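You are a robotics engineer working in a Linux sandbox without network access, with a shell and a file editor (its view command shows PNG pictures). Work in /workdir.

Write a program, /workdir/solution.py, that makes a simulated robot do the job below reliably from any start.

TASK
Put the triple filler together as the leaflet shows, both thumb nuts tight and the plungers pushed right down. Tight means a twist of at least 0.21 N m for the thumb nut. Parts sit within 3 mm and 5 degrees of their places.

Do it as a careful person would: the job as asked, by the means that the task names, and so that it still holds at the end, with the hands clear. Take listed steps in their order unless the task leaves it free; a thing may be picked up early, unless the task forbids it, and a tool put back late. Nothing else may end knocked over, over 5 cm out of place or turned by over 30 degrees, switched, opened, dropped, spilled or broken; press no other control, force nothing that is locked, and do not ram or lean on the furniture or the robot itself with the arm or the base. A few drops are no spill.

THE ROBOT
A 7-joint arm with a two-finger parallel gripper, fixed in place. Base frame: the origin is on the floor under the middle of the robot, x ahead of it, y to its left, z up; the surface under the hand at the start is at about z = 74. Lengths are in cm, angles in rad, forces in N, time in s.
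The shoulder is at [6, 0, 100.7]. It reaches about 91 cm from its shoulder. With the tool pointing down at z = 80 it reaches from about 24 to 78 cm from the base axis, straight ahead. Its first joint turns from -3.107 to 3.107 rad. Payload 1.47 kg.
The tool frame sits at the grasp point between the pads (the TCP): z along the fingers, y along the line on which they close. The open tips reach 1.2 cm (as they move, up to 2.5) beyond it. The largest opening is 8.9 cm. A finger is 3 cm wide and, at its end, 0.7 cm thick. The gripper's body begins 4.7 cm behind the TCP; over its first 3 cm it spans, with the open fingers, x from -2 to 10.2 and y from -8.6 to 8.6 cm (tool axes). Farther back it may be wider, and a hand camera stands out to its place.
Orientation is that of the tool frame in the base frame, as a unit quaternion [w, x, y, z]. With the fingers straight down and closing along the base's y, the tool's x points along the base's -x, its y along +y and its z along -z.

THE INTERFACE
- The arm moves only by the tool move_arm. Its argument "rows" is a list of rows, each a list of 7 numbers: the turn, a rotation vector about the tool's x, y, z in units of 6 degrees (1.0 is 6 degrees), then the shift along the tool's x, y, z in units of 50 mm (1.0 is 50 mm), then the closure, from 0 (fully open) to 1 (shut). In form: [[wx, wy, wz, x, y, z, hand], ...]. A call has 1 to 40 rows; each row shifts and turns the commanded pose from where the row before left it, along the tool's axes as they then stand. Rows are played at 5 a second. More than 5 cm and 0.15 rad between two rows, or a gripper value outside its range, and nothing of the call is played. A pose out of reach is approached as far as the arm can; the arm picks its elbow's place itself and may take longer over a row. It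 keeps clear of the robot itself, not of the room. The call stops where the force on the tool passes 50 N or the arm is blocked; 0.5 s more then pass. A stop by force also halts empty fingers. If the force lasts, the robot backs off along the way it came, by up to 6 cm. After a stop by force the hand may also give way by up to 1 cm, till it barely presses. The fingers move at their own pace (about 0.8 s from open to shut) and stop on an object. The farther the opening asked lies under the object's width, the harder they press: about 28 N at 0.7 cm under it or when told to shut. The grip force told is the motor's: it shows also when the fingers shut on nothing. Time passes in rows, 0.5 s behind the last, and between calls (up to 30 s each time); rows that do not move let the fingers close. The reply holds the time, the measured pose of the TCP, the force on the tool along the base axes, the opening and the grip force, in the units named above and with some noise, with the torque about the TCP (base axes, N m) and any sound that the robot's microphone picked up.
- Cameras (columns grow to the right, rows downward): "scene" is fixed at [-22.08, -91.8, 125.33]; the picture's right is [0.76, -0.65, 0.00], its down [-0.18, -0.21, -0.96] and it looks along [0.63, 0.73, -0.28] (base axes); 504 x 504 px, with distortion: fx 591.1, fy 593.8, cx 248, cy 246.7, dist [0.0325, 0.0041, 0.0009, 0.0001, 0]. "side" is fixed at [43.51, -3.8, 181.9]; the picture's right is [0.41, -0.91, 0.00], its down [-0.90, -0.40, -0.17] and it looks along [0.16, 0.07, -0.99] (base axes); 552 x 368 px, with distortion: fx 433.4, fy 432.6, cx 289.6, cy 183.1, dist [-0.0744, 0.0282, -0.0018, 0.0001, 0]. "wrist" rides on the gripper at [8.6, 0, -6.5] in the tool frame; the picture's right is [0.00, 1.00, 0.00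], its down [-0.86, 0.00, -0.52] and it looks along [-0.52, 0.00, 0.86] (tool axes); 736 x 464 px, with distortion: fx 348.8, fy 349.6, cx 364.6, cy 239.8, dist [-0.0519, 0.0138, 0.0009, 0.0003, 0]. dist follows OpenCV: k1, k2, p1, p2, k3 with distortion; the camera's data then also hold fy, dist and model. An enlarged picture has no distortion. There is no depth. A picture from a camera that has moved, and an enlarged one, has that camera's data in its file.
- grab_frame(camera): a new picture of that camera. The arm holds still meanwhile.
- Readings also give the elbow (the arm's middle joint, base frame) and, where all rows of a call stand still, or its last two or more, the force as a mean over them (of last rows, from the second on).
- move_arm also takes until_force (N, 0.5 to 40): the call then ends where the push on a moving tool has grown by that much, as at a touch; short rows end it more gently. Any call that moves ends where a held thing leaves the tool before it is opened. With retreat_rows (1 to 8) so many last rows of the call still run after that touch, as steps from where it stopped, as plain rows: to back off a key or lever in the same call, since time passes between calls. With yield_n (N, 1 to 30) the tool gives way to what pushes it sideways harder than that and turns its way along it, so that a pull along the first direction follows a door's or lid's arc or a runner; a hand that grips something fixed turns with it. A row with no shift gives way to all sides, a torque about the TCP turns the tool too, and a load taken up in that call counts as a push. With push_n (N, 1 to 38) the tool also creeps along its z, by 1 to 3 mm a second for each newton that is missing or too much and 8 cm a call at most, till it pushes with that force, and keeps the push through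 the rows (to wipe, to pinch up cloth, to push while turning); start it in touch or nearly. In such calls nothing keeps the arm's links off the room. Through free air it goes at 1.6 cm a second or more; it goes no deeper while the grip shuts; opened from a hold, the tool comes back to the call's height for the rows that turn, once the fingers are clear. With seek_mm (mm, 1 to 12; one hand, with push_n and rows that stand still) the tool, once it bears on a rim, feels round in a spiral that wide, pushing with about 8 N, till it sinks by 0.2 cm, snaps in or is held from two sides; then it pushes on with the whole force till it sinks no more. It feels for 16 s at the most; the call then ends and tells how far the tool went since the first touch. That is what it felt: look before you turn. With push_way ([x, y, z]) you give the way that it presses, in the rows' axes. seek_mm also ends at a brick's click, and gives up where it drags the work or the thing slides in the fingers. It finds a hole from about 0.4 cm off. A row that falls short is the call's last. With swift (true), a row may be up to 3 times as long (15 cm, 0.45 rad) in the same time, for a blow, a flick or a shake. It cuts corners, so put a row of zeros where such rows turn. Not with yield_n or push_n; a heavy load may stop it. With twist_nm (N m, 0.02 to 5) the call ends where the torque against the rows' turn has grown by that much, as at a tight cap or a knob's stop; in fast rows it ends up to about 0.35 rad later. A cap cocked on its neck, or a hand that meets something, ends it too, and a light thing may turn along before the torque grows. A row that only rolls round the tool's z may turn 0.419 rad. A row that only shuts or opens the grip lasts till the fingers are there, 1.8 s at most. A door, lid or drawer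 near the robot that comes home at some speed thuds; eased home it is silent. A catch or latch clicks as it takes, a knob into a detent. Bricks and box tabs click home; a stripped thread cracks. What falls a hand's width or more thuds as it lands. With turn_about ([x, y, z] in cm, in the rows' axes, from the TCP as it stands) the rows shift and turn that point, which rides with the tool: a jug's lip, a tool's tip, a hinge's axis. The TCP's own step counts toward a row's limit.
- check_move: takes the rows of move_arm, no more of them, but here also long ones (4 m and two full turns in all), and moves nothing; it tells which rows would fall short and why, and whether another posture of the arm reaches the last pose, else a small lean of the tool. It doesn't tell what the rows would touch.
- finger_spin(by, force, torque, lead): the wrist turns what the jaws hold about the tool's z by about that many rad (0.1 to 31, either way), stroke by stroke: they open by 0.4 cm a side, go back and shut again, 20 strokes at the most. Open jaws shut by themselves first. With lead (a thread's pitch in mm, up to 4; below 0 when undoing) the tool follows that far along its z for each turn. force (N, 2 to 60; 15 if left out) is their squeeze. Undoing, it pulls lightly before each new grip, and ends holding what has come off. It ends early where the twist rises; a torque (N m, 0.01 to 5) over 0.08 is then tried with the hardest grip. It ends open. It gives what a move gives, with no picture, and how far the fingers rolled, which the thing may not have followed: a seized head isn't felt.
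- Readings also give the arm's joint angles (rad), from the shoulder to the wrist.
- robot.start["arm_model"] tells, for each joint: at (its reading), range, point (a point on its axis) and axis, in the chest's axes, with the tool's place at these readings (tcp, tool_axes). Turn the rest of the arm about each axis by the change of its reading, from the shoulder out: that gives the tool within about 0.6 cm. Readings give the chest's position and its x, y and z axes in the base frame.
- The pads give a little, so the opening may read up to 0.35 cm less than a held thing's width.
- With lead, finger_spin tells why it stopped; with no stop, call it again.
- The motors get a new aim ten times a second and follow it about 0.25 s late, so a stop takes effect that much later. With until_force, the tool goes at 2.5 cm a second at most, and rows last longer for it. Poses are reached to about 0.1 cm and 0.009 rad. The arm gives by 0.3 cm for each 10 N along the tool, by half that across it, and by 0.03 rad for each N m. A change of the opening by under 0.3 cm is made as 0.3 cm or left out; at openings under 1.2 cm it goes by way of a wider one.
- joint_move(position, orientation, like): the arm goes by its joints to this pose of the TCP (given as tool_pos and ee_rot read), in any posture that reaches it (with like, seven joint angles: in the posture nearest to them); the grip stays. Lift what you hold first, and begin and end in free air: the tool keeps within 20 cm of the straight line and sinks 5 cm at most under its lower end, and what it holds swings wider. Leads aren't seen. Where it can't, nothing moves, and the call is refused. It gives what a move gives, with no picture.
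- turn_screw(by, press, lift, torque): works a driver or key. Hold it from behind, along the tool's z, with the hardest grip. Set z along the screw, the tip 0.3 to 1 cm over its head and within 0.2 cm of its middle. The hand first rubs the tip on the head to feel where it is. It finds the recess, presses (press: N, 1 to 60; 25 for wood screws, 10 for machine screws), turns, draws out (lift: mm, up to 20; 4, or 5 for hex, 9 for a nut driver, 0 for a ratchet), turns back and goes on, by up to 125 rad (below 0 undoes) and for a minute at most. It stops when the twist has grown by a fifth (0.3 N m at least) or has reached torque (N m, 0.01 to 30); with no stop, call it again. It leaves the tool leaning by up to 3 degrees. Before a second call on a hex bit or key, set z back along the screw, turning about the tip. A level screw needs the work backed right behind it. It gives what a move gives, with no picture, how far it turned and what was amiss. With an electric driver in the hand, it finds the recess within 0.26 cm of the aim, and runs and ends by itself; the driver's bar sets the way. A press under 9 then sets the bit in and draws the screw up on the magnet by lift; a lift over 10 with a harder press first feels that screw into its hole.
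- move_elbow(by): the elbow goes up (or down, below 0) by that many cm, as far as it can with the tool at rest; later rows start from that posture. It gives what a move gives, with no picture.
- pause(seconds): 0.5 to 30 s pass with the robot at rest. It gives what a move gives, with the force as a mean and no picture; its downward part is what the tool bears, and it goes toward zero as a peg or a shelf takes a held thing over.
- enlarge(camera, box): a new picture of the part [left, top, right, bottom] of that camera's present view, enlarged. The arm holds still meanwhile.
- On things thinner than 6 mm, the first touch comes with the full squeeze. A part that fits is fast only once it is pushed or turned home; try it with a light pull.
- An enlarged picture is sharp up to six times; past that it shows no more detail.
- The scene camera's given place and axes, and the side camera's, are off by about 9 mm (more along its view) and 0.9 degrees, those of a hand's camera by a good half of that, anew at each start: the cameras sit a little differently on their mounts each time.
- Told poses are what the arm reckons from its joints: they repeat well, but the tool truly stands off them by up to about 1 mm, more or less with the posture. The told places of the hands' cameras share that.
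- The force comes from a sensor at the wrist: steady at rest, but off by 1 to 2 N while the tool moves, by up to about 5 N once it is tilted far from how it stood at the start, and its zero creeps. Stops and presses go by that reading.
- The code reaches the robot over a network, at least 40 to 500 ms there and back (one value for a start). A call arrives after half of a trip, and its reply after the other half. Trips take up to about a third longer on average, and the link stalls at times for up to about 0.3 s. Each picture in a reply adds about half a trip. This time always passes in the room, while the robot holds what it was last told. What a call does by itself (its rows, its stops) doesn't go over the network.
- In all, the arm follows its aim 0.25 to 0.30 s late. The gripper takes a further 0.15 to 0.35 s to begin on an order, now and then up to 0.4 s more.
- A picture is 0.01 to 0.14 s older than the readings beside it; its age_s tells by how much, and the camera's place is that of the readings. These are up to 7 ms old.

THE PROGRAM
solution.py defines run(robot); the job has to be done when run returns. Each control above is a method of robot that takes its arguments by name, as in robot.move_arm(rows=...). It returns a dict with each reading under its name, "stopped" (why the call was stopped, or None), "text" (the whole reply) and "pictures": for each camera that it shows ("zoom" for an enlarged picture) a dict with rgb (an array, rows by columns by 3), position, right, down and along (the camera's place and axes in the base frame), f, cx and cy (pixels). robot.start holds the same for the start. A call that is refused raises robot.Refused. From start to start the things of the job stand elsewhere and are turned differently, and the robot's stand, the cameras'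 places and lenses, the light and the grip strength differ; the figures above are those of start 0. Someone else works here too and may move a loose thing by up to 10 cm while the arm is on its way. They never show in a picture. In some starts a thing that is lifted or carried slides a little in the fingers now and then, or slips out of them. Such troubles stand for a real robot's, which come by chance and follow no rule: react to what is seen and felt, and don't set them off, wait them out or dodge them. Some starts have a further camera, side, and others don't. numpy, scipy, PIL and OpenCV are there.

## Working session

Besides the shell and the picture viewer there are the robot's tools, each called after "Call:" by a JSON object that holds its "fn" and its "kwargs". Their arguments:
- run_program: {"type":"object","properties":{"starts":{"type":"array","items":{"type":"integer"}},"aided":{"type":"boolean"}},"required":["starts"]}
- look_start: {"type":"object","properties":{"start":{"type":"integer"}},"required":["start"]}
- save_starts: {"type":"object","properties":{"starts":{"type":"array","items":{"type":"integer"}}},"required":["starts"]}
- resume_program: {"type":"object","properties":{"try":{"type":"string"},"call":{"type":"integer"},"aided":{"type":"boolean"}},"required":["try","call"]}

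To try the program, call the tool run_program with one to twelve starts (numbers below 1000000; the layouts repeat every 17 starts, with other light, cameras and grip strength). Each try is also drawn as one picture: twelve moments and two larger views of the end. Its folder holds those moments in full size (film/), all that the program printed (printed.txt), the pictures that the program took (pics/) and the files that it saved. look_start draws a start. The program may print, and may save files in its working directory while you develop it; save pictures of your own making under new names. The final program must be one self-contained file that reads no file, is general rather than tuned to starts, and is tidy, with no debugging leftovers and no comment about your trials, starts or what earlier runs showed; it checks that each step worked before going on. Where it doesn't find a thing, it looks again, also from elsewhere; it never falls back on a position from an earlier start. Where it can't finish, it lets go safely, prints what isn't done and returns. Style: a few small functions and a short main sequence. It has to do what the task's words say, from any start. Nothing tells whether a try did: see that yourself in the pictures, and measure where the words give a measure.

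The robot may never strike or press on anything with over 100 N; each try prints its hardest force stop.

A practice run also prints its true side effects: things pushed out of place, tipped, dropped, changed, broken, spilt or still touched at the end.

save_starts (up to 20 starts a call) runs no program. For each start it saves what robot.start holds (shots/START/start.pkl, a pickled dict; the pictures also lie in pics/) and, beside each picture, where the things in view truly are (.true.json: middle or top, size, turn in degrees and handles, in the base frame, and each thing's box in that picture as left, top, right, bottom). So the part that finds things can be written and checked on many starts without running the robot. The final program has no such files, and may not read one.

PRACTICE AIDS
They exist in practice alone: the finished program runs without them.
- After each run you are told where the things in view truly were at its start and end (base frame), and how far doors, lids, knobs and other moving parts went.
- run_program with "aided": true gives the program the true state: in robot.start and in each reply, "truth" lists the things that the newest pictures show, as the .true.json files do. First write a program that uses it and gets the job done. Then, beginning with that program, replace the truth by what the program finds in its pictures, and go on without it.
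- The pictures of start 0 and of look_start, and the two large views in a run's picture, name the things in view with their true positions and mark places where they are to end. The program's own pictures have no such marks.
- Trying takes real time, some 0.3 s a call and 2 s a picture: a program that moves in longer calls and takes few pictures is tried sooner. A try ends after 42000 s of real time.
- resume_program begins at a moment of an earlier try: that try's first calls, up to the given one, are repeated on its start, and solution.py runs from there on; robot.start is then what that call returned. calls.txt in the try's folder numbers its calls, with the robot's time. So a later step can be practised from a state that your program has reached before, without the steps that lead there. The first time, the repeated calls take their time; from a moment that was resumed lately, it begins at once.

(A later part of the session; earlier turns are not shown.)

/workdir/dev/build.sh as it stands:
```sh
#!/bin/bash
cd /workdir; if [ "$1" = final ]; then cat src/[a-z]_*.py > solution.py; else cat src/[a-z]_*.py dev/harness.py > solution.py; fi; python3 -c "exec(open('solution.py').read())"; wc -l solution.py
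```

```bash
cd /workdir && dev/build.sh final && wc -l solution.py && cat src/f_steps.py
```

```text
1552 solution.py
1552 solution.py
# ---------------------------------------------------------------- the work place

TOUCH = 6.0                     # N, a force that ends a careful move
LOOKOUTS = [(52, 26, 120, 38), (56, 0, 120, 38), (52, -26, 120, 38)]    # the camera's place and the hand's lean
LOOKOUT_CHANGES = [(0, 0, 0, 0), (-4, 8, 0, -18), (14, 8, -4, -18), (-10, -8, -4, -10), (16, -8, -8, -4)]


class Cell:
    """The arm with its camera, what it holds (in the tool's frame), and the scene before it."""

    def __init__(self, robot):
        self.arm = Arm(robot)
        self.camera = Camera(self.arm)
        self.scene = self.held = self.hold = None
        self.vain_looks = 0

    @property
    def part(self):
        """The held part in the base frame."""
        return self.held.moved(self.arm.pose)

    def overview(self, take_views):
        """Views from three places high over the table, which change as long as looks lead to nothing."""
        views = []
        lookouts = np.add(LOOKOUTS, LOOKOUT_CHANGES[self.vain_looks % len(LOOKOUT_CHANGES)])
        for *eye, lean in lookouts if self.arm.pose[1, 3] > 0 else lookouts[::-1]:
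            self.arm.jump(drawn_in(hand_at(eye, 0, lean) @ shift(*-self.camera.on_tool[:3, 3])))
            views += take_views()
        return views

    def calibrate_camera(self):
        """Finds the stand and, by looking at it from all round, how the camera sits on the hand."""
        views = self.overview(self.camera.wide)
        for _, stand in scan(STAND, views, table_spots(STAND), STAND.tolerance)[:1]:
            stand, _ = fit(stand, views, reaches=(1, .7, .5, .3))
            for twist in (-100, 0, 100):
                self.arm.jump(drawn_in(hand_at(stand.middle + 16 * UP, bearing(stand.middle) + twist)))
                views += self.camera.close_up(stand, 2)
            stand.pose, correction = calibrate(stand, views)
            for view in views:
                view.pose = view.pose @ correction
            if min(fit(stand, [view], freedom=FIXED, reaches=(.08,))[1] for view in (views[1], *views[3:])) > 0.35:
                self.camera.mount, self.scene = correction, Scene(stand)
                return
        raise Setback('the stand was not found')

    def survey(self):
        """Looks over the whole table and brings the scene up to date."""
        self.rise()
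        try:
            if self.scene is None:
                self.calibrate_camera()
            views = self.overview(self.camera.quarters)
        finally:
            self.vain_looks += 1
        self.note_stand(*self.scene.find_stand(views, self.scene.loose))
        for seat in self.scene.open_seats():
            self.scene.check_seat(seat, views)
        self.scene.take_stock(views)

    def note_stand(self, likeness, stand):
        if likeness < LIKELY:
            raise Setback('the stand is not where it was')
        self.scene.stand = stand

    def check_stand(self):
        """Fits the stand anew. If it seems to have been moved, a look at all of it from above decides."""
        def look():
            return self.scene.find_stand(self.camera.wide(), [self.part] if self.held else [])

        middle = self.scene.stand.middle
        likeness, stand = look()
        if likeness < LIKELY or norm(stand.middle - middle) > 1:
            self.rise()
            self.arm.go(drawn_in(hand_at(middle + 20 * UP, bearing(middle))), within=3)
            likeness, stand = look()
        self.note_stand(likeness, stand)

    def check_held(self):
        views = self.camera.close_up(self.part, 1.5)
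        likeness, part = as_held(self.part, self.arm.pose, views)
        if likeness < LIKELY or self.arm.width < 0.8:
            raise Setback(f'the {part.kind.name} is no longer held properly')
        self.held = part.moved(inv(self.arm.pose))

    def look_again(self, part):
        """The part as a close look shows it, or as last seen if other things hide it from here."""
        views, others = self.camera.close_up(part, 1.5), [thing for thing in self.scene.things if thing is not part]
        nearby = best_offset(part, views, grid(spaced(-1, 1, 0.15), spaced(-1, 1, 0.15), [0]), 0.2, others)[1]
        likeness, seen = best_first(settled(guess, views, others) for guess in (part, nearby))[0]
        if likeness > LIKELY and norm(seen.surface - part.surface, axis=1).max() < 1.2:
            return seen
        if is_hidden(part, views[0], others):
            return part
        self.scene.loose.remove(part)
        raise Setback(f'the {part.kind.name} is not where it was')

    def rise(self):
        self.arm.go(*way_up(self.arm.aim), within=3)

    def travel(self, goal):
        """Goes to a tool pose; it feels its way down, and all the way when it carries a part low."""
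        arm = self.arm
        if arm.off(goal) < 1 and norm(turn_of(goal @ inv(arm.pose))) < 4:
            way = []
        elif self.held and not is_bent_back(arm.joints) and not is_bent_back(arm.posture(goal)):
            way = route(arm.aim, goal, arm.width, self.scene.obstacles(), self.held)
        else:
            top, *way = reversed(way_up(goal))
            self.rise()
            arm.jump(top)
        arm.go(*way, goal, within=0.12, until_force=TOUCH)


# ---------------------------------------------------------------- handling parts

def pick(cell, part, hold, tool):
    arm = cell.arm
    above = max(3.5, part.surface[:, 2].max() - TABLE - headroom(tool, hold.opening) + HOVER)
    arm.jaws(hold.opening)
    cell.travel(shift(z=above) @ tool)
    seen = cell.look_again(part)
    tool = seen.pose @ inv(part.pose) @ tool
    tool = shift(z=max(0, 0.12 - headroom(tool, hold.width))) @ tool
    arm.go(shift(z=above) @ tool, within=0.12)
    if arm.lower(arm.pose[2, 3] - tool[2, 3], TOUCH) > 0.3:
        raise Setback(f'the fingers met something at the {part.kind.name}')
    arm.jaws(0)
    if arm.width < 0.8 or (hold.is_firm and abs(arm.width - hold.width) > 0.4):
        arm.jaws(hold.opening)
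        raise Setback(f'the fingers missed the {part.kind.name}')
    seen = seen.moved(shift(*-apply(inv(arm.pose), seen.middle)[1] * arm.pose[:3, 1]))
    gripped, support = fit(seen, cell.camera.close_up(seen, 1.0), reaches=(.25, .15, .1, .08))
    cell.scene.loose.remove(part)
    cell.hold, cell.held = hold, (gripped if support > LIKELY * part.kind.plain else seen).moved(inv(arm.pose))
    cell.vain_looks = 0


def release(cell):
    """Opens the fingers and lifts them off the part, which it returns."""
    part, cell.held = cell.part, None
    cell.arm.jaws(cell.hold.opening)
    cell.scene.loose.append(part)
    cell.arm.lift(4)
    return part


def goal_for(cell, placings):
    """Of the placings, the one to which the held part can best be brought."""
    _, tool = cell.hold.best_tool(cell.arm, placings, cell.scene.obstacles())
    if tool is None:
        raise Setback(f'there is no room to put the {cell.held.kind.name} down')
    return tool @ inv(cell.hold.pose)


def tool_for(cell, goal):
    """The tool pose that brings the held part to the goal with the least change from the planned one."""
    planned = goal @ cell.hold.pose
    part = cell.held.moved(planned).pose
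    if cell.held.kind.reversible and part[:3, 2] @ goal[:3, 2] < 0:
        part = part @ shift(z=cell.held.kind.height) @ turn(y=180)
    spin = heading_of((inv(goal) @ part)[:3, 0])
    return goal @ turn(z=spin if cell.held.kind.is_round else 180 * round(spin / 180)) @ inv(part) @ planned


def set_down(cell, placings):
    tool = tool_for(cell, goal_for(cell, placings))
    cell.travel(shift(z=3.5) @ tool)
    cell.arm.lower(6, 3)
    part = release(cell)
    part.pose = shift(z=TABLE - part.surface[:, 2].min()) @ part.pose


def line_up(cell, seat):
    """Brings the held part over its seat, till a fresh look calls for no more than a small correction."""
    scene, height = cell.scene, seat.mouth - seat.let_go + HOVER
    for attempt in range(4):
        on_stand = inv(scene.stand.pose) @ goal_for(cell, turned_all_ways(scene.part_at(seat, seat.let_go)))
        # The plate hides the stand from the camera, so it stops short at the side for the look.
        aside = 8 * np.sign(apply(inv(scene.stand.pose), cell.arm.pose[:3, 3])[1]) * (seat.kind is PLATE)
        waiting = shift(0, aside, height) @ on_stand
        cell.travel(tool_for(cell, scene.stand.pose @ waiting))
        if attempt == 0:
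            cell.check_stand()
        cell.check_held()
        if cell.arm.off(tool_for(cell, scene.stand.pose @ waiting)) < 0.6:
            return cell.arm.go(tool_for(cell, scene.stand.pose @ shift(z=height) @ on_stand), within=0.12, until_force=TOUCH)
    raise Setback(f'the {seat.kind.name} could not be lined up')


def insert(cell, seat):
    """Lowers the held part into its seat, feeling for the hole if it stops short, and lets go."""
    deep_enough = max(seat.let_go + 0.45, seat.home + seat.slack)
    for force in (8, 12, 16):
        line_up(cell, seat)
        cell.arm.lower(cell.part.foot - seat.let_go + 0.15, 5)
        if cell.part.foot > deep_enough:
            cell.arm.press(force)
        if cell.part.foot > deep_enough:
            cell.arm.press(force, seek_mm=force / 4 + 0.5)
        if cell.part.foot < deep_enough:
            part = release(cell)
            cell.scene.check_seat(seat, cell.camera.close_up(part, 1.5))
            if seat not in cell.scene.seated:
                raise Setback(f'the {seat.kind.name} was not seen in its seat')
            return cell.scene.loose.remove(part)
        cell.arm.lift(seat.mouth + HOVER - cell.part.foot)
    raise Setback(f'the {seat.kind.name} would not go in')


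def draw_nearer(cell, part):
    """Hooks a far hole of the clamp plate over a part that is out of reach and pulls it toward the robot."""
    arm, scene, plate = cell.arm, cell.scene, cell.scene.all_of(PLATE)[0]
    hooked = shift(*part.middle[:2], part.surface[:, 2].max() - 1) @ turn(z=bearing(part.middle))
    for hole, aslant in product((HOLES[-1], POSTS[-1]), (0, -10, 10, -20, 20, -35, 35)):
        rake = Thing(PLATE, hooked @ turn(z=aslant) @ turn(y=10) @ shift(-hole))
        pull = shift(*-8 * rake.pose[:2, 0])
        if any(part_lift(each, scene.obstacles(but=part), 0.2) for each in (rake, rake.moved(pull))):
            continue
        plan = plan_transfer(arm, plate, side_holds(PLATE), turned_all_ways(rake), scene.obstacles(but=plate))
        if plan:
            pick(cell, plate, *plan)
            cell.travel(shift(z=HOVER + 1) @ tool_for(cell, goal_for(cell, turned_all_ways(rake))))
            arm.lower(HOVER + 1, 3)
            arm.go(pull @ arm.aim, until_force=2 * TOUCH)
            arm.lift(4)
            set_down(cell, turned_all_ways(plate))
            return cell.survey()


def choose_move(cell, seat):
    """A part for the seat, how to take it, and where to set it down if it can't go straight in."""
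    scene, kind = cell.scene, seat.kind
    holds = list(side_holds(kind))
    for part in sorted(scene.all_of(kind), key=lambda part: norm(part.middle - scene.stand.middle)):
        obstacles = scene.obstacles(but=part)
        plan = plan_transfer(cell.arm, part, holds, turned_all_ways(scene.part_at(seat, seat.let_go)), obstacles)
        if plan:
            return part, *plan, None
        for ways, as_it_lies in ((holds, False), (rough_holds(part), True)):
            placings = free_placings(part, obstacles, as_it_lies)
            plan = plan_transfer(cell.arm, part, ways, placings, obstacles)
            if plan:
                return part, *plan, placings
    scene.loose = [thing for thing in scene.loose if thing.kind is not kind]
    raise Setback(f'no {kind.name} was found that the hand can take')


def fill_seat(cell, seat):
    for _ in range(6):
        parts = cell.scene.all_of(seat.kind)
        if parts and cell.scene.all_of(PLATE) and all(norm((part.middle - SHOULDER)[:2]) > REACH for part in parts):
            draw_nearer(cell, parts[0])
        part, hold, tool, stopover = choose_move(cell, seat)
        pick(cell, part, hold, tool)
        if not stopover:
            return insert(cell, seat)
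        set_down(cell, stopover)
    raise Setback(f'the {seat.kind.name} could not be turned upright')


def fill(cell, up_to):
    """Puts a part into each empty seat, in the leaflet's order."""
    for seat in SEATS[:SEATS.index(up_to) + 1]:
        if seat not in cell.scene.seated:
            fill_seat(cell, seat)


# ---------------------------------------------------------------- screwing and pushing

TIGHT, TIGHTEN = 0.21, 0.33     # N m: the twist that the task calls tight, and the one aimed at
PITCH = 1.25                    # mm


def hover_over(cell, seat, tips, width, opening):
    """Brings the upright hand over a seated part; returns the pose below that has the fingertips at a height."""
    hold = Hold(hand_at((0, 0, tips + fingertip(width)), 0), width, opening)
    above = shift(z=cell.scene.seated[seat] + seat.kind.height + HOVER + 0.5 - tips)
    cell.arm.jaws(opening)
    for checked in (False, True):
        _, tool = hold.best_tool(cell.arm, turned_all_ways(cell.scene.part_at(seat, 0)), cell.scene.obstacles(but=seat))
        if tool is None:
            raise Setback(f'the hand can not get over the {seat.kind.name}')
        cell.travel(above @ tool)
        if not checked:
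            cell.check_stand()
    return tool


def screw(cell, seat, by):
    """Turns a nut down by so many rad or till it is tight; returns how far it turned and whether it is tight."""
    arm, rolled, twist = cell.arm, 0.0, 0.0
    *_, width = NUT.grips[0]
    tool = hover_over(cell, seat, seat.home + 0.65, width, width + 1.2)
    if arm.lower(arm.pose[2, 3] - tool[2, 3], TOUCH) > 0.3:
        raise Setback('the fingers met something at the thumb nut')
    for _ in range(8):
        if rolled < by - 1 and twist < TIGHT + 0.045:
            arm.lift(tool[2, 3] - arm.aim[2, 3])
            account = arm.spin(by=min(by - rolled, 15.5), force=15, torque=TIGHTEN, lead=PITCH)
            rolled += sum(abs(float(number)) for number in re.findall(r'fingers rolled: (\S+)', account))
            stalled = re.search(r'at about ([\d.]+) N m', account)
            twist = max(twist, float(stalled[1]) if stalled else TIGHTEN * ('rose to the torque asked for' in account))
    cell.scene.fastened.add(seat)
    cell.scene.seated[seat] = seat.home
    arm.lift(4)
    return rolled, twist > TIGHT


def tighten_nuts(cell):
    """Runs one nut nearly down first and then works on both in turn, so that the plate stays level."""
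    first, second = NUT_SEATS
    fill(cell, up_to=second)
    if first not in cell.scene.fastened:
        screw(cell, first, 30)
    other_is_tight = False
    for seat in [second, first] * 3:
        rolled, tight = screw(cell, seat, 70)
        if tight and other_is_tight and rolled < 3:
            return
        other_is_tight = tight
    raise Setback('the thumb nuts are not tight')


def push_down(cell, seat):
    """Presses a plunger with the shut fingers till it bears on the nozzle."""
    tool = hover_over(cell, seat, seat.home + PLUNGER.height, 0, 0)
    for force in (12, 25, 38):
        cell.arm.lower(cell.arm.pose[2, 3] - tool[2, 3] + 1.5, force)
        if abs(cell.arm.pose[2, 3] - tool[2, 3]) < 0.25:
            cell.scene.seated[seat] = seat.home
            return cell.arm.lift(2)
    raise Setback('a plunger is not right down')


def push_plungers(cell):
    fill(cell, up_to=PLUNGER_SEATS[-1])
    for seat in PLUNGER_SEATS:
        push_down(cell, seat)
    cell.survey()
    if any(cell.scene.seated.get(seat) != seat.home for seat in SEATS):
        raise Setback('not all parts are seen in their places')


# ---------------------------------------------------------------- the job

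STEPS = {'finding the parts': Cell.survey,
         'hanging the nozzles in the stand': partial(fill, up_to=NOZZLE_SEATS[-1]),
         'setting the barrels on': partial(fill, up_to=BARREL_SEATS[-1]),
         'laying the clamp plate on': partial(fill, up_to=PLATE_SEAT),
         'screwing the thumb nuts tight': tighten_nuts,
         'pushing the plungers in': push_plungers}


def empty_hand(cell):
    """Sets down what the hand still holds; a part that is stuck is left where it is."""
    if cell.held and cell.arm.width > 0.8 and cell.arm.lift(6, until_force=12):
        release(cell)
    if cell.held and cell.arm.width > 0.8:
        with suppress(Setback):
            cell.check_held()
        set_down(cell, free_placings(cell.part, cell.scene.obstacles(), not cell.hold.is_firm))
    cell.held = None


def persist(cell, step, tries=15):
    """Does a step; after a setback it frees the hand, looks over the whole table and tries again."""
    cell.vain_looks = 0
    for attempt in range(tries):
        try:
            if attempt and cell.scene:
                empty_hand(cell)
                cell.survey()
            step(cell)
            return True
        except Setback as setback:
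            print(f'Setback: {setback}')
    return False


def give_up(cell):
    """Lets go of what the hand holds, on the table if it can, and withdraws."""
    with suppress(Setback):
        empty_hand(cell)
    with suppress(Setback):
        if cell.held:
            cell.arm.lower(cell.arm.pose[2, 3] - TABLE, 3)
            release(cell)
        cell.rise()


def run(robot):
    cell = Cell(robot)
    for index, step in enumerate(STEPS.values()):
        if not persist(cell, step):
            give_up(cell)
            print('Not done:', ', '.join(list(STEPS)[index:]))
            return
    print('The filler is assembled.')
```

```bash
cd /workdir && cat src/d_scene.py && cat src/a_shapes.py
```

```text
# ---------------------------------------------------------------- finding things

SURE, LIKELY = 0.75, 0.55       # likeness: the share of an outline that edges bear out, over what is usual


def best_first(pairs):
    return sorted(pairs, key=lambda pair: -pair[0])


def is_shown(thing, views):
    return np.any([view.shows(thing.surface) for view in views], axis=0).mean() > 0.6


def is_hidden(thing, view, others):
    return len(view.outline(thing, others)[0]) < 0.5 * len(view.outline(thing)[0])


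def is_printed_all_over(thing, views):
    points = thing.surface
    return sum(view.is_blank(points, 3).sum() for view in views) < 0.025 * sum(view.shows(points).sum() for view in views)


def blue_end_up(plunger, views):
    """The plunger, turned end for end if that puts its cap where the pictures are bluer."""
    ends = apply(plunger.pose, np.outer((0.7, 7.7), UP))
    redness = sum((view.pick(view.smoothed(2), view.project(ends))[:, 1] for view in views if view.shows(ends).all()),
                  np.zeros(2))
    return plunger if redness[1] <= redness[0] else Thing(PLUNGER, plunger.pose @ shift(z=PLUNGER.height) @ turn(y=180))


def settled(thing, views, others):
    """The thing fitted as it rests on a level top, or askew if that fits clearly better: (likeness, thing)."""
    kind, others = thing.kind, [other for other in others if other is not thing]
    if kind is PLUNGER:
        thing = blue_end_up(thing, views)
    level, support = fit(thing, views, others, reaches=(.4, .25, .15, .08) if kind.is_round else (1, .6, .3, .15, .08))
    if kind.grips and support > 0.3 * kind.plain:
        askew, better = fit(level, views, others, LOOSE)
        if better > 1.15 * support and askew.surface[:, 2].min() > TABLE - 0.2:
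            level, support = askew, better / 1.15
    return support / kind.plain, level


def tumbled(thing, views, others):
    """The best match among tilted copies of a thing, for one that is propped on another: (likeness, thing)."""
    half = np.ptp(thing.kind.surface, axis=0) / 2
    tilts = grid(range(-3, 4), range(-3, 4), [0]) * 35 / [norm(half[1:]), norm(half[::2]), 1]
    around = grid(spaced(-1.2, 1.2, 0.3), spaced(-1.2, 1.2, 0.3), spaced(-1, 2, 0.3))
    copies = [Thing(thing.kind, thing.pose @ pose_of(half[2] * UP, tilt) @ shift(z=-half[2])) for tilt in tilts]
    ranked = best_first(best_offset(tilted, views, around, 0.3) for tilted in copies)
    return best_first(settled(tilted, views, others) for _, tilted in ranked[:4])[0]


def candidates(kind, views, spots, others, leans=(0,), headings=()):
    """Things of the kind that may lie on the spots beside the others: (likeness, thing), the best first."""
    picked = []
    for agreement, thing in scan(kind, views, spots, kind.tolerance, leans, headings):
        if len(picked) < (10 if kind.is_round else 5) and agreement > 0.12 and not any(map(thing.overlaps, others)):
            if sum(norm(thing.middle - other.middle) < 2 for other in picked) < min(len(leans), 3):
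                picked.append(thing)
    return best_first(settled(thing, views, others) for thing in picked)


def table_spots(kind, things=(), near=24):
    """Spots on the table that the things leave bare."""
    spots = grid(spaced(near, 104, kind.tolerance), spaced(-58, 58, kind.tolerance), [TABLE])
    for thing in things:
        spots = spots[KDTree(thing.surface[:, :2]).query(spots[:, :2], distance_upper_bound=0.6)[0] > 0.6]
    return spots


def top_spots(kind, things):
    """Spots on the flat tops of the things."""
    return np.vstack([apply(thing.pose, piece.top(kind.tolerance) + piece.offset) for thing in things if thing.lean < 2
                      for piece in thing.kind.pieces if isinstance(piece, Block)])


def as_held(part, tool, views):
    """The part where it is in the fingers, in which it may have slid or swung: (likeness, part)."""
    _, support = fit(part, views, freedom=(.03, .03, .03, .3, .3, .3), reaches=(.1, .08))
    pads = tool @ shift(z=1.4)
    slides = grid(spaced(-1.8, 1.8, 0.12), [0], spaced(-1.2, 2.4, 0.12)) @ tool[:3, :3].T
    swung = [part.moved(pads @ turn(y=by) @ inv(pads)) for by in spaced(-36, 36, 15 / part.kind.radius)]
    ranked = best_first(best_offset(each, views, slides, 0.12) for each in swung)
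    slid, better = max((fit(each, views, (), (1, .1, 1, 1, 10, 1), tool) for _, each in [(0, part), *ranked[:8]]),
                       key=lambda pair: pair[1])
    return (better / part.kind.plain, slid) if better > 1.15 * support else (support / part.kind.plain, part)


class Scene:
    """What is known of the table: the stand, the heights of the parts seated on it, and the loose things."""

    def __init__(self, stand):
        self.stand, self.seated, self.fastened, self.loose = stand, {}, set(), []

    def part_at(self, seat, height):
        return Thing(seat.kind, self.stand.pose @ shift(seat.x, 0, height))

    def filler(self, but=None):
        return [self.stand, *(self.part_at(*pair) for pair in self.seated.items() if pair[0] is not but)]

    @property
    def things(self):
        return self.filler() + self.loose

    def obstacles(self, but=None):
        return np.vstack([thing.surface for thing in self.filler(but) + self.loose if thing is not but])

    def all_of(self, kind):
        return [thing for thing in self.loose if thing.kind is kind]

    def lacks(self, kind):
        return sum(thing.kind is kind for thing in self.things) < kind.count

    def find_stand(self, views, others=()):
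        """The stand fitted anew with the parts on it, searched for round its place if need be: (likeness, stand)."""
        pieces = [piece.at(seat.x, height) for seat, height in self.seated.items() for piece in seat.kind.pieces]
        whole = Thing(replace(STAND, pieces=STAND.pieces + pieces), self.stand.pose)
        found = [fit(whole, views, others, in_sight=0.3)[::-1]]
        if found[0][0] < 0.9 * STAND.plain:
            spots = whole.pose[:3, 3] + grid(spaced(-12, 12, 0.4), spaced(-12, 12, 0.4), [0])
            ranked = scan(whole.kind, views, spots, 0.4, headings=list(whole.heading + spaced(-45, 45, 3)), others=others)
            found += [fit(thing, views, others, reaches=(.8, .5, .3, .15, .08))[::-1] for _, thing in ranked[:4]]
        support, whole = best_first(found)[0]
        return support / STAND.plain, Thing(STAND, whole.pose)

    def check_seat(self, seat, views):
        """Notes whether a part sits in the seat, and how high, if the views show the place."""
        part, others = self.part_at(seat, seat.home), self.filler(but=seat)
        if not is_shown(part, views):
            return
        raised = best_offset(part, views, grid((-.15, 0, .15), (-.15, 0, .15), spaced(0, seat.slack, 0.1)), 0.15, others)[1]
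        support, part = best_first(fit(guess, views, others, (.1, .1, .3, .5, .5, .5), reaches=(.25, .15, .1, .08))[::-1]
                                   for guess in (part, raised))[0]
        upright = part.lean < 5 and norm(part.middle - self.part_at(seat, part.foot).middle) < 0.3
        least = LIKELY if self.seated.pop(seat, None) else SURE
        if support > least * seat.kind.plain and upright and -0.4 < part.foot - seat.home < seat.slack:
            self.seated[seat] = part.foot if part.foot > seat.home + 0.3 else seat.home

    def open_seats(self):
        """The seats that are ready for their parts and have no other part over them, from the top down."""
        for index, seat in reversed(list(enumerate(SEATS))):
            stacked = [other for other in SEATS if other is not seat and (other.x == seat.x or PLATE in (other.kind, seat.kind))]
            if seat not in self.fastened and all((other in self.seated) == (SEATS.index(other) < index) for other in stacked):
                yield seat

    def admit(self, found, least, views):
        for likeness, thing in best_first(found):
            if likeness > least and self.lacks(thing.kind) and not any(map(thing.overlaps, self.things)):
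                self.loose.append(thing)
                for view in views:
                    view.strike_out(thing)

    def search_upright(self, kind, views, _):
        if kind is LEAFLET:
            found = candidates(kind, views, table_spots(kind, near=76), (), kind.rests, range(-16, 17, 2))
            return [pair for pair in found if is_printed_all_over(pair[1], views)]
        if kind is PLATE_REST:
            hidden = [resting(kind, *plate.middle[:2], TABLE, plate.heading) for plate in self.all_of(PLATE)
                      if abs(plate.middle[2] - TABLE - 1.9) < 0.2]
            if hidden:
                return [(1, hidden[0])]
        spots = table_spots(kind, self.things) + PLATE_REST.height * UP * (kind is PLATE)
        racked = [Thing(kind, rack.pose @ shift(*hole)) for rack in self.all_of(RACK) for hole in RACK_HOLES if kind is PLUNGER]
        return candidates(kind, views, spots, self.things) + [settled(thing, views, self.things) for thing in racked]

    def search_fallen(self, kind, views, _):
        return candidates(kind, views, table_spots(kind, self.things), self.things, kind.rests)

    def search_tops(self, kind, views, _):
        return candidates(kind, views, top_spots(kind, self.things), self.things, kind.rests)

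    def search_seats(self, kind, views, _):
        empty = [seat for seat in self.open_seats() if seat.kind is kind and seat not in self.seated]
        return [tumbled(self.part_at(seat, seat.home), views, self.things) for seat in empty]

    def search_propped(self, kind, views, found):
        vague = [thing for _, thing in best_first(found) if thing.kind is kind and not any(map(thing.overlaps, self.things))]
        return [tumbled(thing, views, self.things) for thing in vague[:4]]

    def take_stock(self, views):
        """Checks that the loose things are where they were, and searches ever more widely for those that aren't."""
        found = [settled(thing, views, self.things) for thing in self.loose if is_shown(thing, views)]
        self.loose = [thing for thing in self.loose if not is_shown(thing, views)]
        for view, thing in product(views, self.things):
            view.strike_out(thing)
        self.admit(found, SURE, views)
        searches = [*product([self.search_upright], (RACK, LEAFLET, *PARTS, PLATE_REST)),
                    *product([self.search_fallen, self.search_tops, self.search_seats, self.search_propped], PARTS)]
        for search, kind in searches:
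            if self.lacks(kind):
                found += search(kind, views, found)
                self.admit(found, SURE, views)
        self.admit(found, LIKELY, views)


"""Assembles the triple filler: nozzles, barrels, clamp plate, thumb nuts, plungers.

Things are found by matching the outlines of their shapes to pictures of the wrist camera.
Lengths are in cm, angles in degrees (joints in rad), and poses are 4 x 4 matrices.
"""
import re
from contextlib import suppress
from copy import copy
from dataclasses import dataclass, replace
from functools import cached_property, lru_cache, partial
from itertools import product, takewhile

import cv2
import numpy as np
from numpy.linalg import inv, norm
from scipy.spatial import KDTree
from scipy.spatial.transform import Rotation

UP = np.array([0.0, 0.0, 1.0])
TABLE = 74.0


class Setback(Exception):
    """A step went wrong and may be tried again."""


class Refusal(Setback):
    """The robot refused a call; nothing moved."""


# ---------------------------------------------------------------- poses

def pose_of(place=(0, 0, 0), turn=(0, 0, 0)):
    pose = np.eye(4)
    pose[:3, :3] = cv2.Rodrigues(np.radians(np.asarray(turn, float)))[0]
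    pose[:3, 3] = place
    return pose


def shift(x=0.0, y=0.0, z=0.0):
    return pose_of(place=(x, y, z))


def turn(x=0.0, y=0.0, z=0.0):
    return pose_of(turn=(x, y, z))


def turn_of(pose):
    return Rotation.from_matrix(pose[:3, :3]).as_rotvec(degrees=True)


def apply(pose, points):
    return np.asarray(points) @ pose[:3, :3].T + pose[:3, 3]


def unit(vectors):
    return vectors / (norm(vectors, axis=-1, keepdims=True) + 1e-9)


def angle(a, b):
    return np.degrees(np.arccos(np.clip(a @ b, -1, 1)))


def wrap(degrees):
    return (degrees + 180) % 360 - 180


def heading_of(vector):
    return np.degrees(np.arctan2(vector[1], vector[0]))


def spaced(start, end, gap):
    return np.linspace(start, end, int(np.ceil(norm(np.subtract(end, start)) / gap)) + 1)


def grid(*ranges):
    return np.stack(np.meshgrid(*ranges), axis=-1).reshape(-1, len(ranges))


# ---------------------------------------------------------------- shapes

def circle(radius, gap):
    """Outward and tangent directions round a level circle, about gap apart."""
    a = np.linspace(0, 2 * np.pi, max(10, int(2 * np.pi * radius / gap)), endpoint=False)
    return np.c_[np.cos(a), np.sin(a), 0 * a], np.c_[-np.sin(a), np.cos(a), 0 * a]


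def straight(start, end, gap):
    """A straight edge. Edges are rows of point, tangent, and 1 for a thin dark line or else 0."""
    points = spaced(start, end, gap)
    points = (points[1:] + points[:-1]) / 2
    return np.c_[points, np.tile([*unit(np.subtract(end, start)), 0], (len(points), 1))]


class Piece:
    """A simple solid, set off from the origin of the thing that it is part of."""
    offset, clear = np.zeros(3), False

    def at(self, x, z=0.0):
        piece = copy(self)
        piece.offset = self.offset + (x, 0, z)
        return piece


class Round(Piece):
    """A turned piece; its profile of (radius, height) runs anticlockwise round the material."""

    def __init__(self, profile, rings=(), clear=False):
        profile, self.rings, self.clear = np.array(profile, float), rings, clear
        self.sides = list(zip(profile, np.roll(profile, -1, axis=0)))
        self.normals = unit(np.array([(b[1] - a[1], a[0] - b[0]) for a, b in self.sides]))
        section = cv2.fillPoly(np.zeros((800, 110), np.uint8), [np.int32(profile * 50 + (0, 5))], 1)
        self.section = cv2.erode(section, np.ones((5, 5))) > 0

    def contains(self, points):
        column = np.minimum(np.hypot(points[..., 0], points[..., 1]) * 50, 109).astype(int)
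        row = np.clip(points[..., 2] * 50 + 5, 0, 799).astype(int)
        return self.section[row, column]

    def surface(self, gap):
        return np.vstack([r * circle(r, gap)[0] + z * UP for a, b in self.sides for r, z in spaced(a, b, gap)[1:]])

    def edges(self, eye, gap):
        found = [*self.rims(eye, gap), *self.flanks(eye, gap)]
        for r, z in self.rings:
            outward, tangent = circle(r, gap)
            found.append(np.c_[r * outward + z * UP, tangent, np.ones(len(tangent))])
        return np.vstack(found)

    def rims(self, eye, gap):
        """Sharp outer corners all round, and blunt ones where they form the outline."""
        for ((r, z), _), before, after in zip(self.sides, np.roll(self.normals, 1, axis=0), self.normals):
            if r > 0 and before[0] * after[1] > before[1] * after[0]:
                outward, tangent = circle(r, gap)
                sight = np.c_[outward @ eye - r, np.full(len(outward), eye[2] - z)]
                shows = ((sight @ before) * (sight @ after) < 0) | (before @ after < 0.5)
                yield np.c_[r * outward + z * UP, tangent, np.zeros(len(tangent))][shows]

    def flanks(self, eye, gap):
        """The lines along which the view grazes the sides."""
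        for (a, b), normal in zip(self.sides, self.normals):
            if normal[0] > 0.5 and b[1] - a[1] > 0.25:
                cosine = (a[0] - normal[1] / normal[0] * (eye[2] - a[1])) / (norm(eye[:2]) + 1e-6)
                for side in (-1, 1) if abs(cosine) < 1 else ():
                    bearing = np.arctan2(eye[1], eye[0]) + side * np.arccos(cosine)
                    outward = np.array([np.cos(bearing), np.sin(bearing), 0])
                    seen_gap = gap * norm(eye) / norm(eye[:2])
                    yield straight(a[0] * outward + a[1] * UP, b[0] * outward + b[1] * UP, seen_gap)


class Block(Piece):
    """A box with upright holes of (x, y, radius)."""

    def __init__(self, length, width, height, holes=()):
        self.low, self.high = np.array([[-length / 2, -width / 2, 0], [length / 2, width / 2, height]])
        self.holes = holes

    def undrilled(self, points):
        solid = np.ones(points.shape[:-1], bool)
        for x, y, radius in self.holes:
            solid &= np.hypot(points[..., 0] - x, points[..., 1] - y) > radius + 0.04
        return solid

    def contains(self, points):
        within = ((points > self.low + 0.04) & (points < self.high - 0.04)).all(axis=-1)
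        within[within] = self.undrilled(points[within])
        return within

    def surface(self, gap):
        points = grid(*(spaced(a, b, gap) for a, b in zip(self.low, self.high)))
        return points[((points == self.low) | (points == self.high)).any(axis=1) & self.undrilled(points)]

    def top(self, gap):
        return grid(*(spaced(a, b, gap) for a, b in zip(self.low[:2], self.high)), self.high[2:])

    def edges(self, eye, gap):
        corners = grid(*zip(self.low, self.high))
        found = [straight(corners[i], corners[i | bit], gap) for i in range(8) for bit in (1, 2, 4) if not i & bit]
        for (x, y, radius), z in product(self.holes, (0, self.high[2])):
            outward, tangent = circle(radius, gap / 2)
            found.append(np.c_[radius * outward + (x, y, z), tangent, np.zeros(len(tangent))])
        return np.vstack(found)


@dataclass(eq=False)
class Kind:
    """A kind of thing. Its origin is the middle of its foot as it stands the right way up."""
    name: str
    pieces: list
    count: int = 1
    plain: float = 0.6          # the share of its outline that shows as edges in a picture
    rests: tuple = (0,)         # leans at which it can lie on a level top
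    grips: tuple = ()           # (x, z, width) where the pads may hold it, the best first
    reversible: bool = False    # both ends are alike

    @cached_property
    def is_round(self):
        return isinstance(self.pieces[0], Round)

    @cached_property
    def tolerance(self):
        """The step of a search for it."""
        return 0.3 if self.is_round else 0.7

    @cached_property
    def surface(self):
        return np.vstack([piece.surface(0.45) + piece.offset for piece in self.pieces])

    @cached_property
    def height(self):
        return self.surface[:, 2].max()

    @cached_property
    def radius(self):
        return norm(self.surface - self.height / 2 * UP, axis=1).max()

    def contains(self, points):
        return np.any([piece.contains(points - piece.offset) for piece in self.pieces], axis=0)

    def hides(self, points, eye):
        """Which points (own frame) the material hides from the eye."""
        rays = unit(eye - points)
        nearest = ((self.height / 2 * UP - points) * rays).sum(axis=1, keepdims=True)
        steps = np.maximum(nearest - self.radius, 0.15) + np.arange(0, min(2 * self.radius, 22), 0.25)
        samples = points[:, None] + rays[:, None] * np.minimum(steps, norm(eye - points, axis=1)[:, None])[..., None]
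        hidden = np.zeros(len(points), bool)
        for piece in self.pieces:
            if not piece.clear:
                hidden[~hidden] = piece.contains(samples[~hidden] - piece.offset).any(axis=1)
        return hidden

    @lru_cache(2048)
    def outline(self, eye=(20, 20, 40), coarse=False):
        """The edges that show from the eye, evenly spaced as seen, all in its own frame."""
        gap = np.sqrt(self.radius) / (3 if coarse else 9)
        edges = np.vstack([piece.edges(eye - piece.offset, gap) + [*piece.offset, 0, 0, 0, 0] for piece in self.pieces])
        seen_length = norm(np.cross(edges[:, 3:6], unit(edges[:, :3] - eye)), axis=1).cumsum()
        edges = edges[np.diff(seen_length // 1, prepend=0) > 0]
        return edges[~self.hides(edges[:, :3], eye)]


@dataclass(eq=False)
class Thing:
    kind: Kind
    pose: np.ndarray

    @property
    def middle(self):
        return apply(self.pose, self.kind.height / 2 * UP)

    @property
    def surface(self):
        return apply(self.pose, self.kind.surface)

    @property
    def lean(self):
        return angle(self.pose[:3, 2], UP)

    @property
    def foot(self):
        """The height over the table of the lower end of its axis."""
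        return self.pose[2, 3] + min(0, self.kind.height * self.pose[2, 2]) - TABLE

    @property
    def heading(self):
        return heading_of(self.pose[:3, 2 if self.kind.is_round else 0])

    def moved(self, by):
        return Thing(self.kind, by @ self.pose)

    def overlaps(self, other):
        distance = norm(self.middle - other.middle)
        if self.kind.is_round and other.kind.is_round and distance < 2.4:
            return True
        return (distance < self.kind.radius + other.kind.radius
                and other.kind.contains(apply(inv(other.pose), self.surface + 0.15 * UP)).mean() > 0.1)


def resting(kind, x, y, z, heading=0.0, lean=0.0):
    """A thing that lies on a level top at height z, with its middle over x, y."""
    pose = turn(z=heading) @ turn(y=lean) @ shift(z=-kind.height / 2)
    return Thing(kind, shift(x, y, z - (kind.surface @ pose[2, :3]).min() - pose[2, 3]) @ pose)


# ---------------------------------------------------------------- the filler and what stands round it

HOLES, POSTS = (-5.0, 0.0, 5.0), (-9.85, 9.85)
RACK_HOLES = grid((-6, 0, 6), (-3.4, 3.4), (0.6,))
POST = Round([(0, 1.2), (.85, 1.2), (.85, 5), (.7, 5), (.7, 11.8), (.4, 11.8), (.4, 13.6), (.34, 14.1), (0, 14.1)])

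STAND = Kind('stand', [Block(24, 11, 1.2), Block(22.4, 5.2, .8, [(x, 0, 1.27) for x in HOLES]).at(0, 4.8),
                       *map(POST.at, POSTS)], plain=0.5)
RACK = Kind('rack', [Block(18, 13, 3.4, [(x, y, 1.35) for x, y, _ in RACK_HOLES])], plain=0.48)
PLATE_REST = Kind('plate rest', [Block(14, 4, .4), *map(Block(1.2, 6, 1.6).at, (-7.5, 7.5))])
LEAFLET = Kind('leaflet', [Block(.35, 42, 30.5)], plain=0.45, rests=(30,))
NOZZLE = Kind('nozzle', [Round([(.29, 0), (.4, 0), (1.2, 2.2), (1.2, 2.6), (1.8, 2.6), (1.8, 2.9), (1.35, 2.9),
                                (1.35, 3.8), (1.18, 4.1), (1.03, 4.1), (1.03, 2.2)])],
              count=3, rests=(0, 62, 117, 180), grips=((0, 2.75, 3.6), (0, 3.8, 2.7)))
BARREL = Kind('barrel', [Round([(1.4, 0), (1.8, 0), (1.8, 6), (1.4, 6)], [(1.81, z) for z in (1.5, 3, 4.5)], clear=True)],
              count=3, plain=0.42, rests=(0, 90), grips=((0, 3.6, 3.6),), reversible=True)
PLATE = Kind('clamp plate', [Block(22.4, 4.4, .6, [(x, 0, 1.45) for x in HOLES] + [(x, 0, .47) for x in POSTS])],
             grips=((0, .1, 4.4), (0, .9, 4.4), (4, .9, 4.4), (-4, .9, 4.4)), reversible=True)
NUT = Kind('thumb nut', [Round([(.41, 0), (.8, 0), (.8, .4), (1.36, .4), (1.36, 1.5), (.41, 1.5)])],
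           count=2, rests=(0, 90, 180), grips=((0, 1.35, 2.7), (0, .9, 2.7), (0, .28, 2.7)))
PLUNGER = Kind('plunger', [Round([(0, 0), (1.18, 0), (1.35, .25), (1.35, 1.7), (.5, 1.7), (.5, 7.1), (1.2, 7.1),
                                  (1.3, 7.2), (1.3, 8.3), (1.2, 8.4), (0, 8.4)])],
               count=3, rests=(0, 90, 180), grips=((0, 7.6, 2.7), (0, .7, 2.7)))
PARTS = (PLATE, PLUNGER, BARREL, NOZZLE, NUT)


@dataclass(frozen=True)
class Seat:
    """Where a part belongs along the stand. The heights are those of its foot."""
    kind: Kind
    x: float
    mouth: float        # where it begins to go in
    let_go: float       # where the hand lets go of it
    home: float
    slack: float = 0.3  # how far over its home it may stay till it is screwed or pushed down


NOZZLE_SEATS = [Seat(NOZZLE, x, 5.6, 4.6, 3.0) for x in HOLES]
BARREL_SEATS = [Seat(BARREL, x, 7.1, 5.9, 5.9) for x in HOLES]
PLATE_SEAT = Seat(PLATE, 0.0, 14.1, 11.9, 11.9)
NUT_SEATS = [Seat(NUT, x, 14.1, 13.2, 12.5, 1.1) for x in POSTS]
PLUNGER_SEATS = [Seat(PLUNGER, x, 12.5, 7.1, 7.1, 4.0) for x in HOLES]
SEATS = [*NOZZLE_SEATS, *BARREL_SEATS, PLATE_SEAT, *NUT_SEATS, *PLUNGER_SEATS]
```

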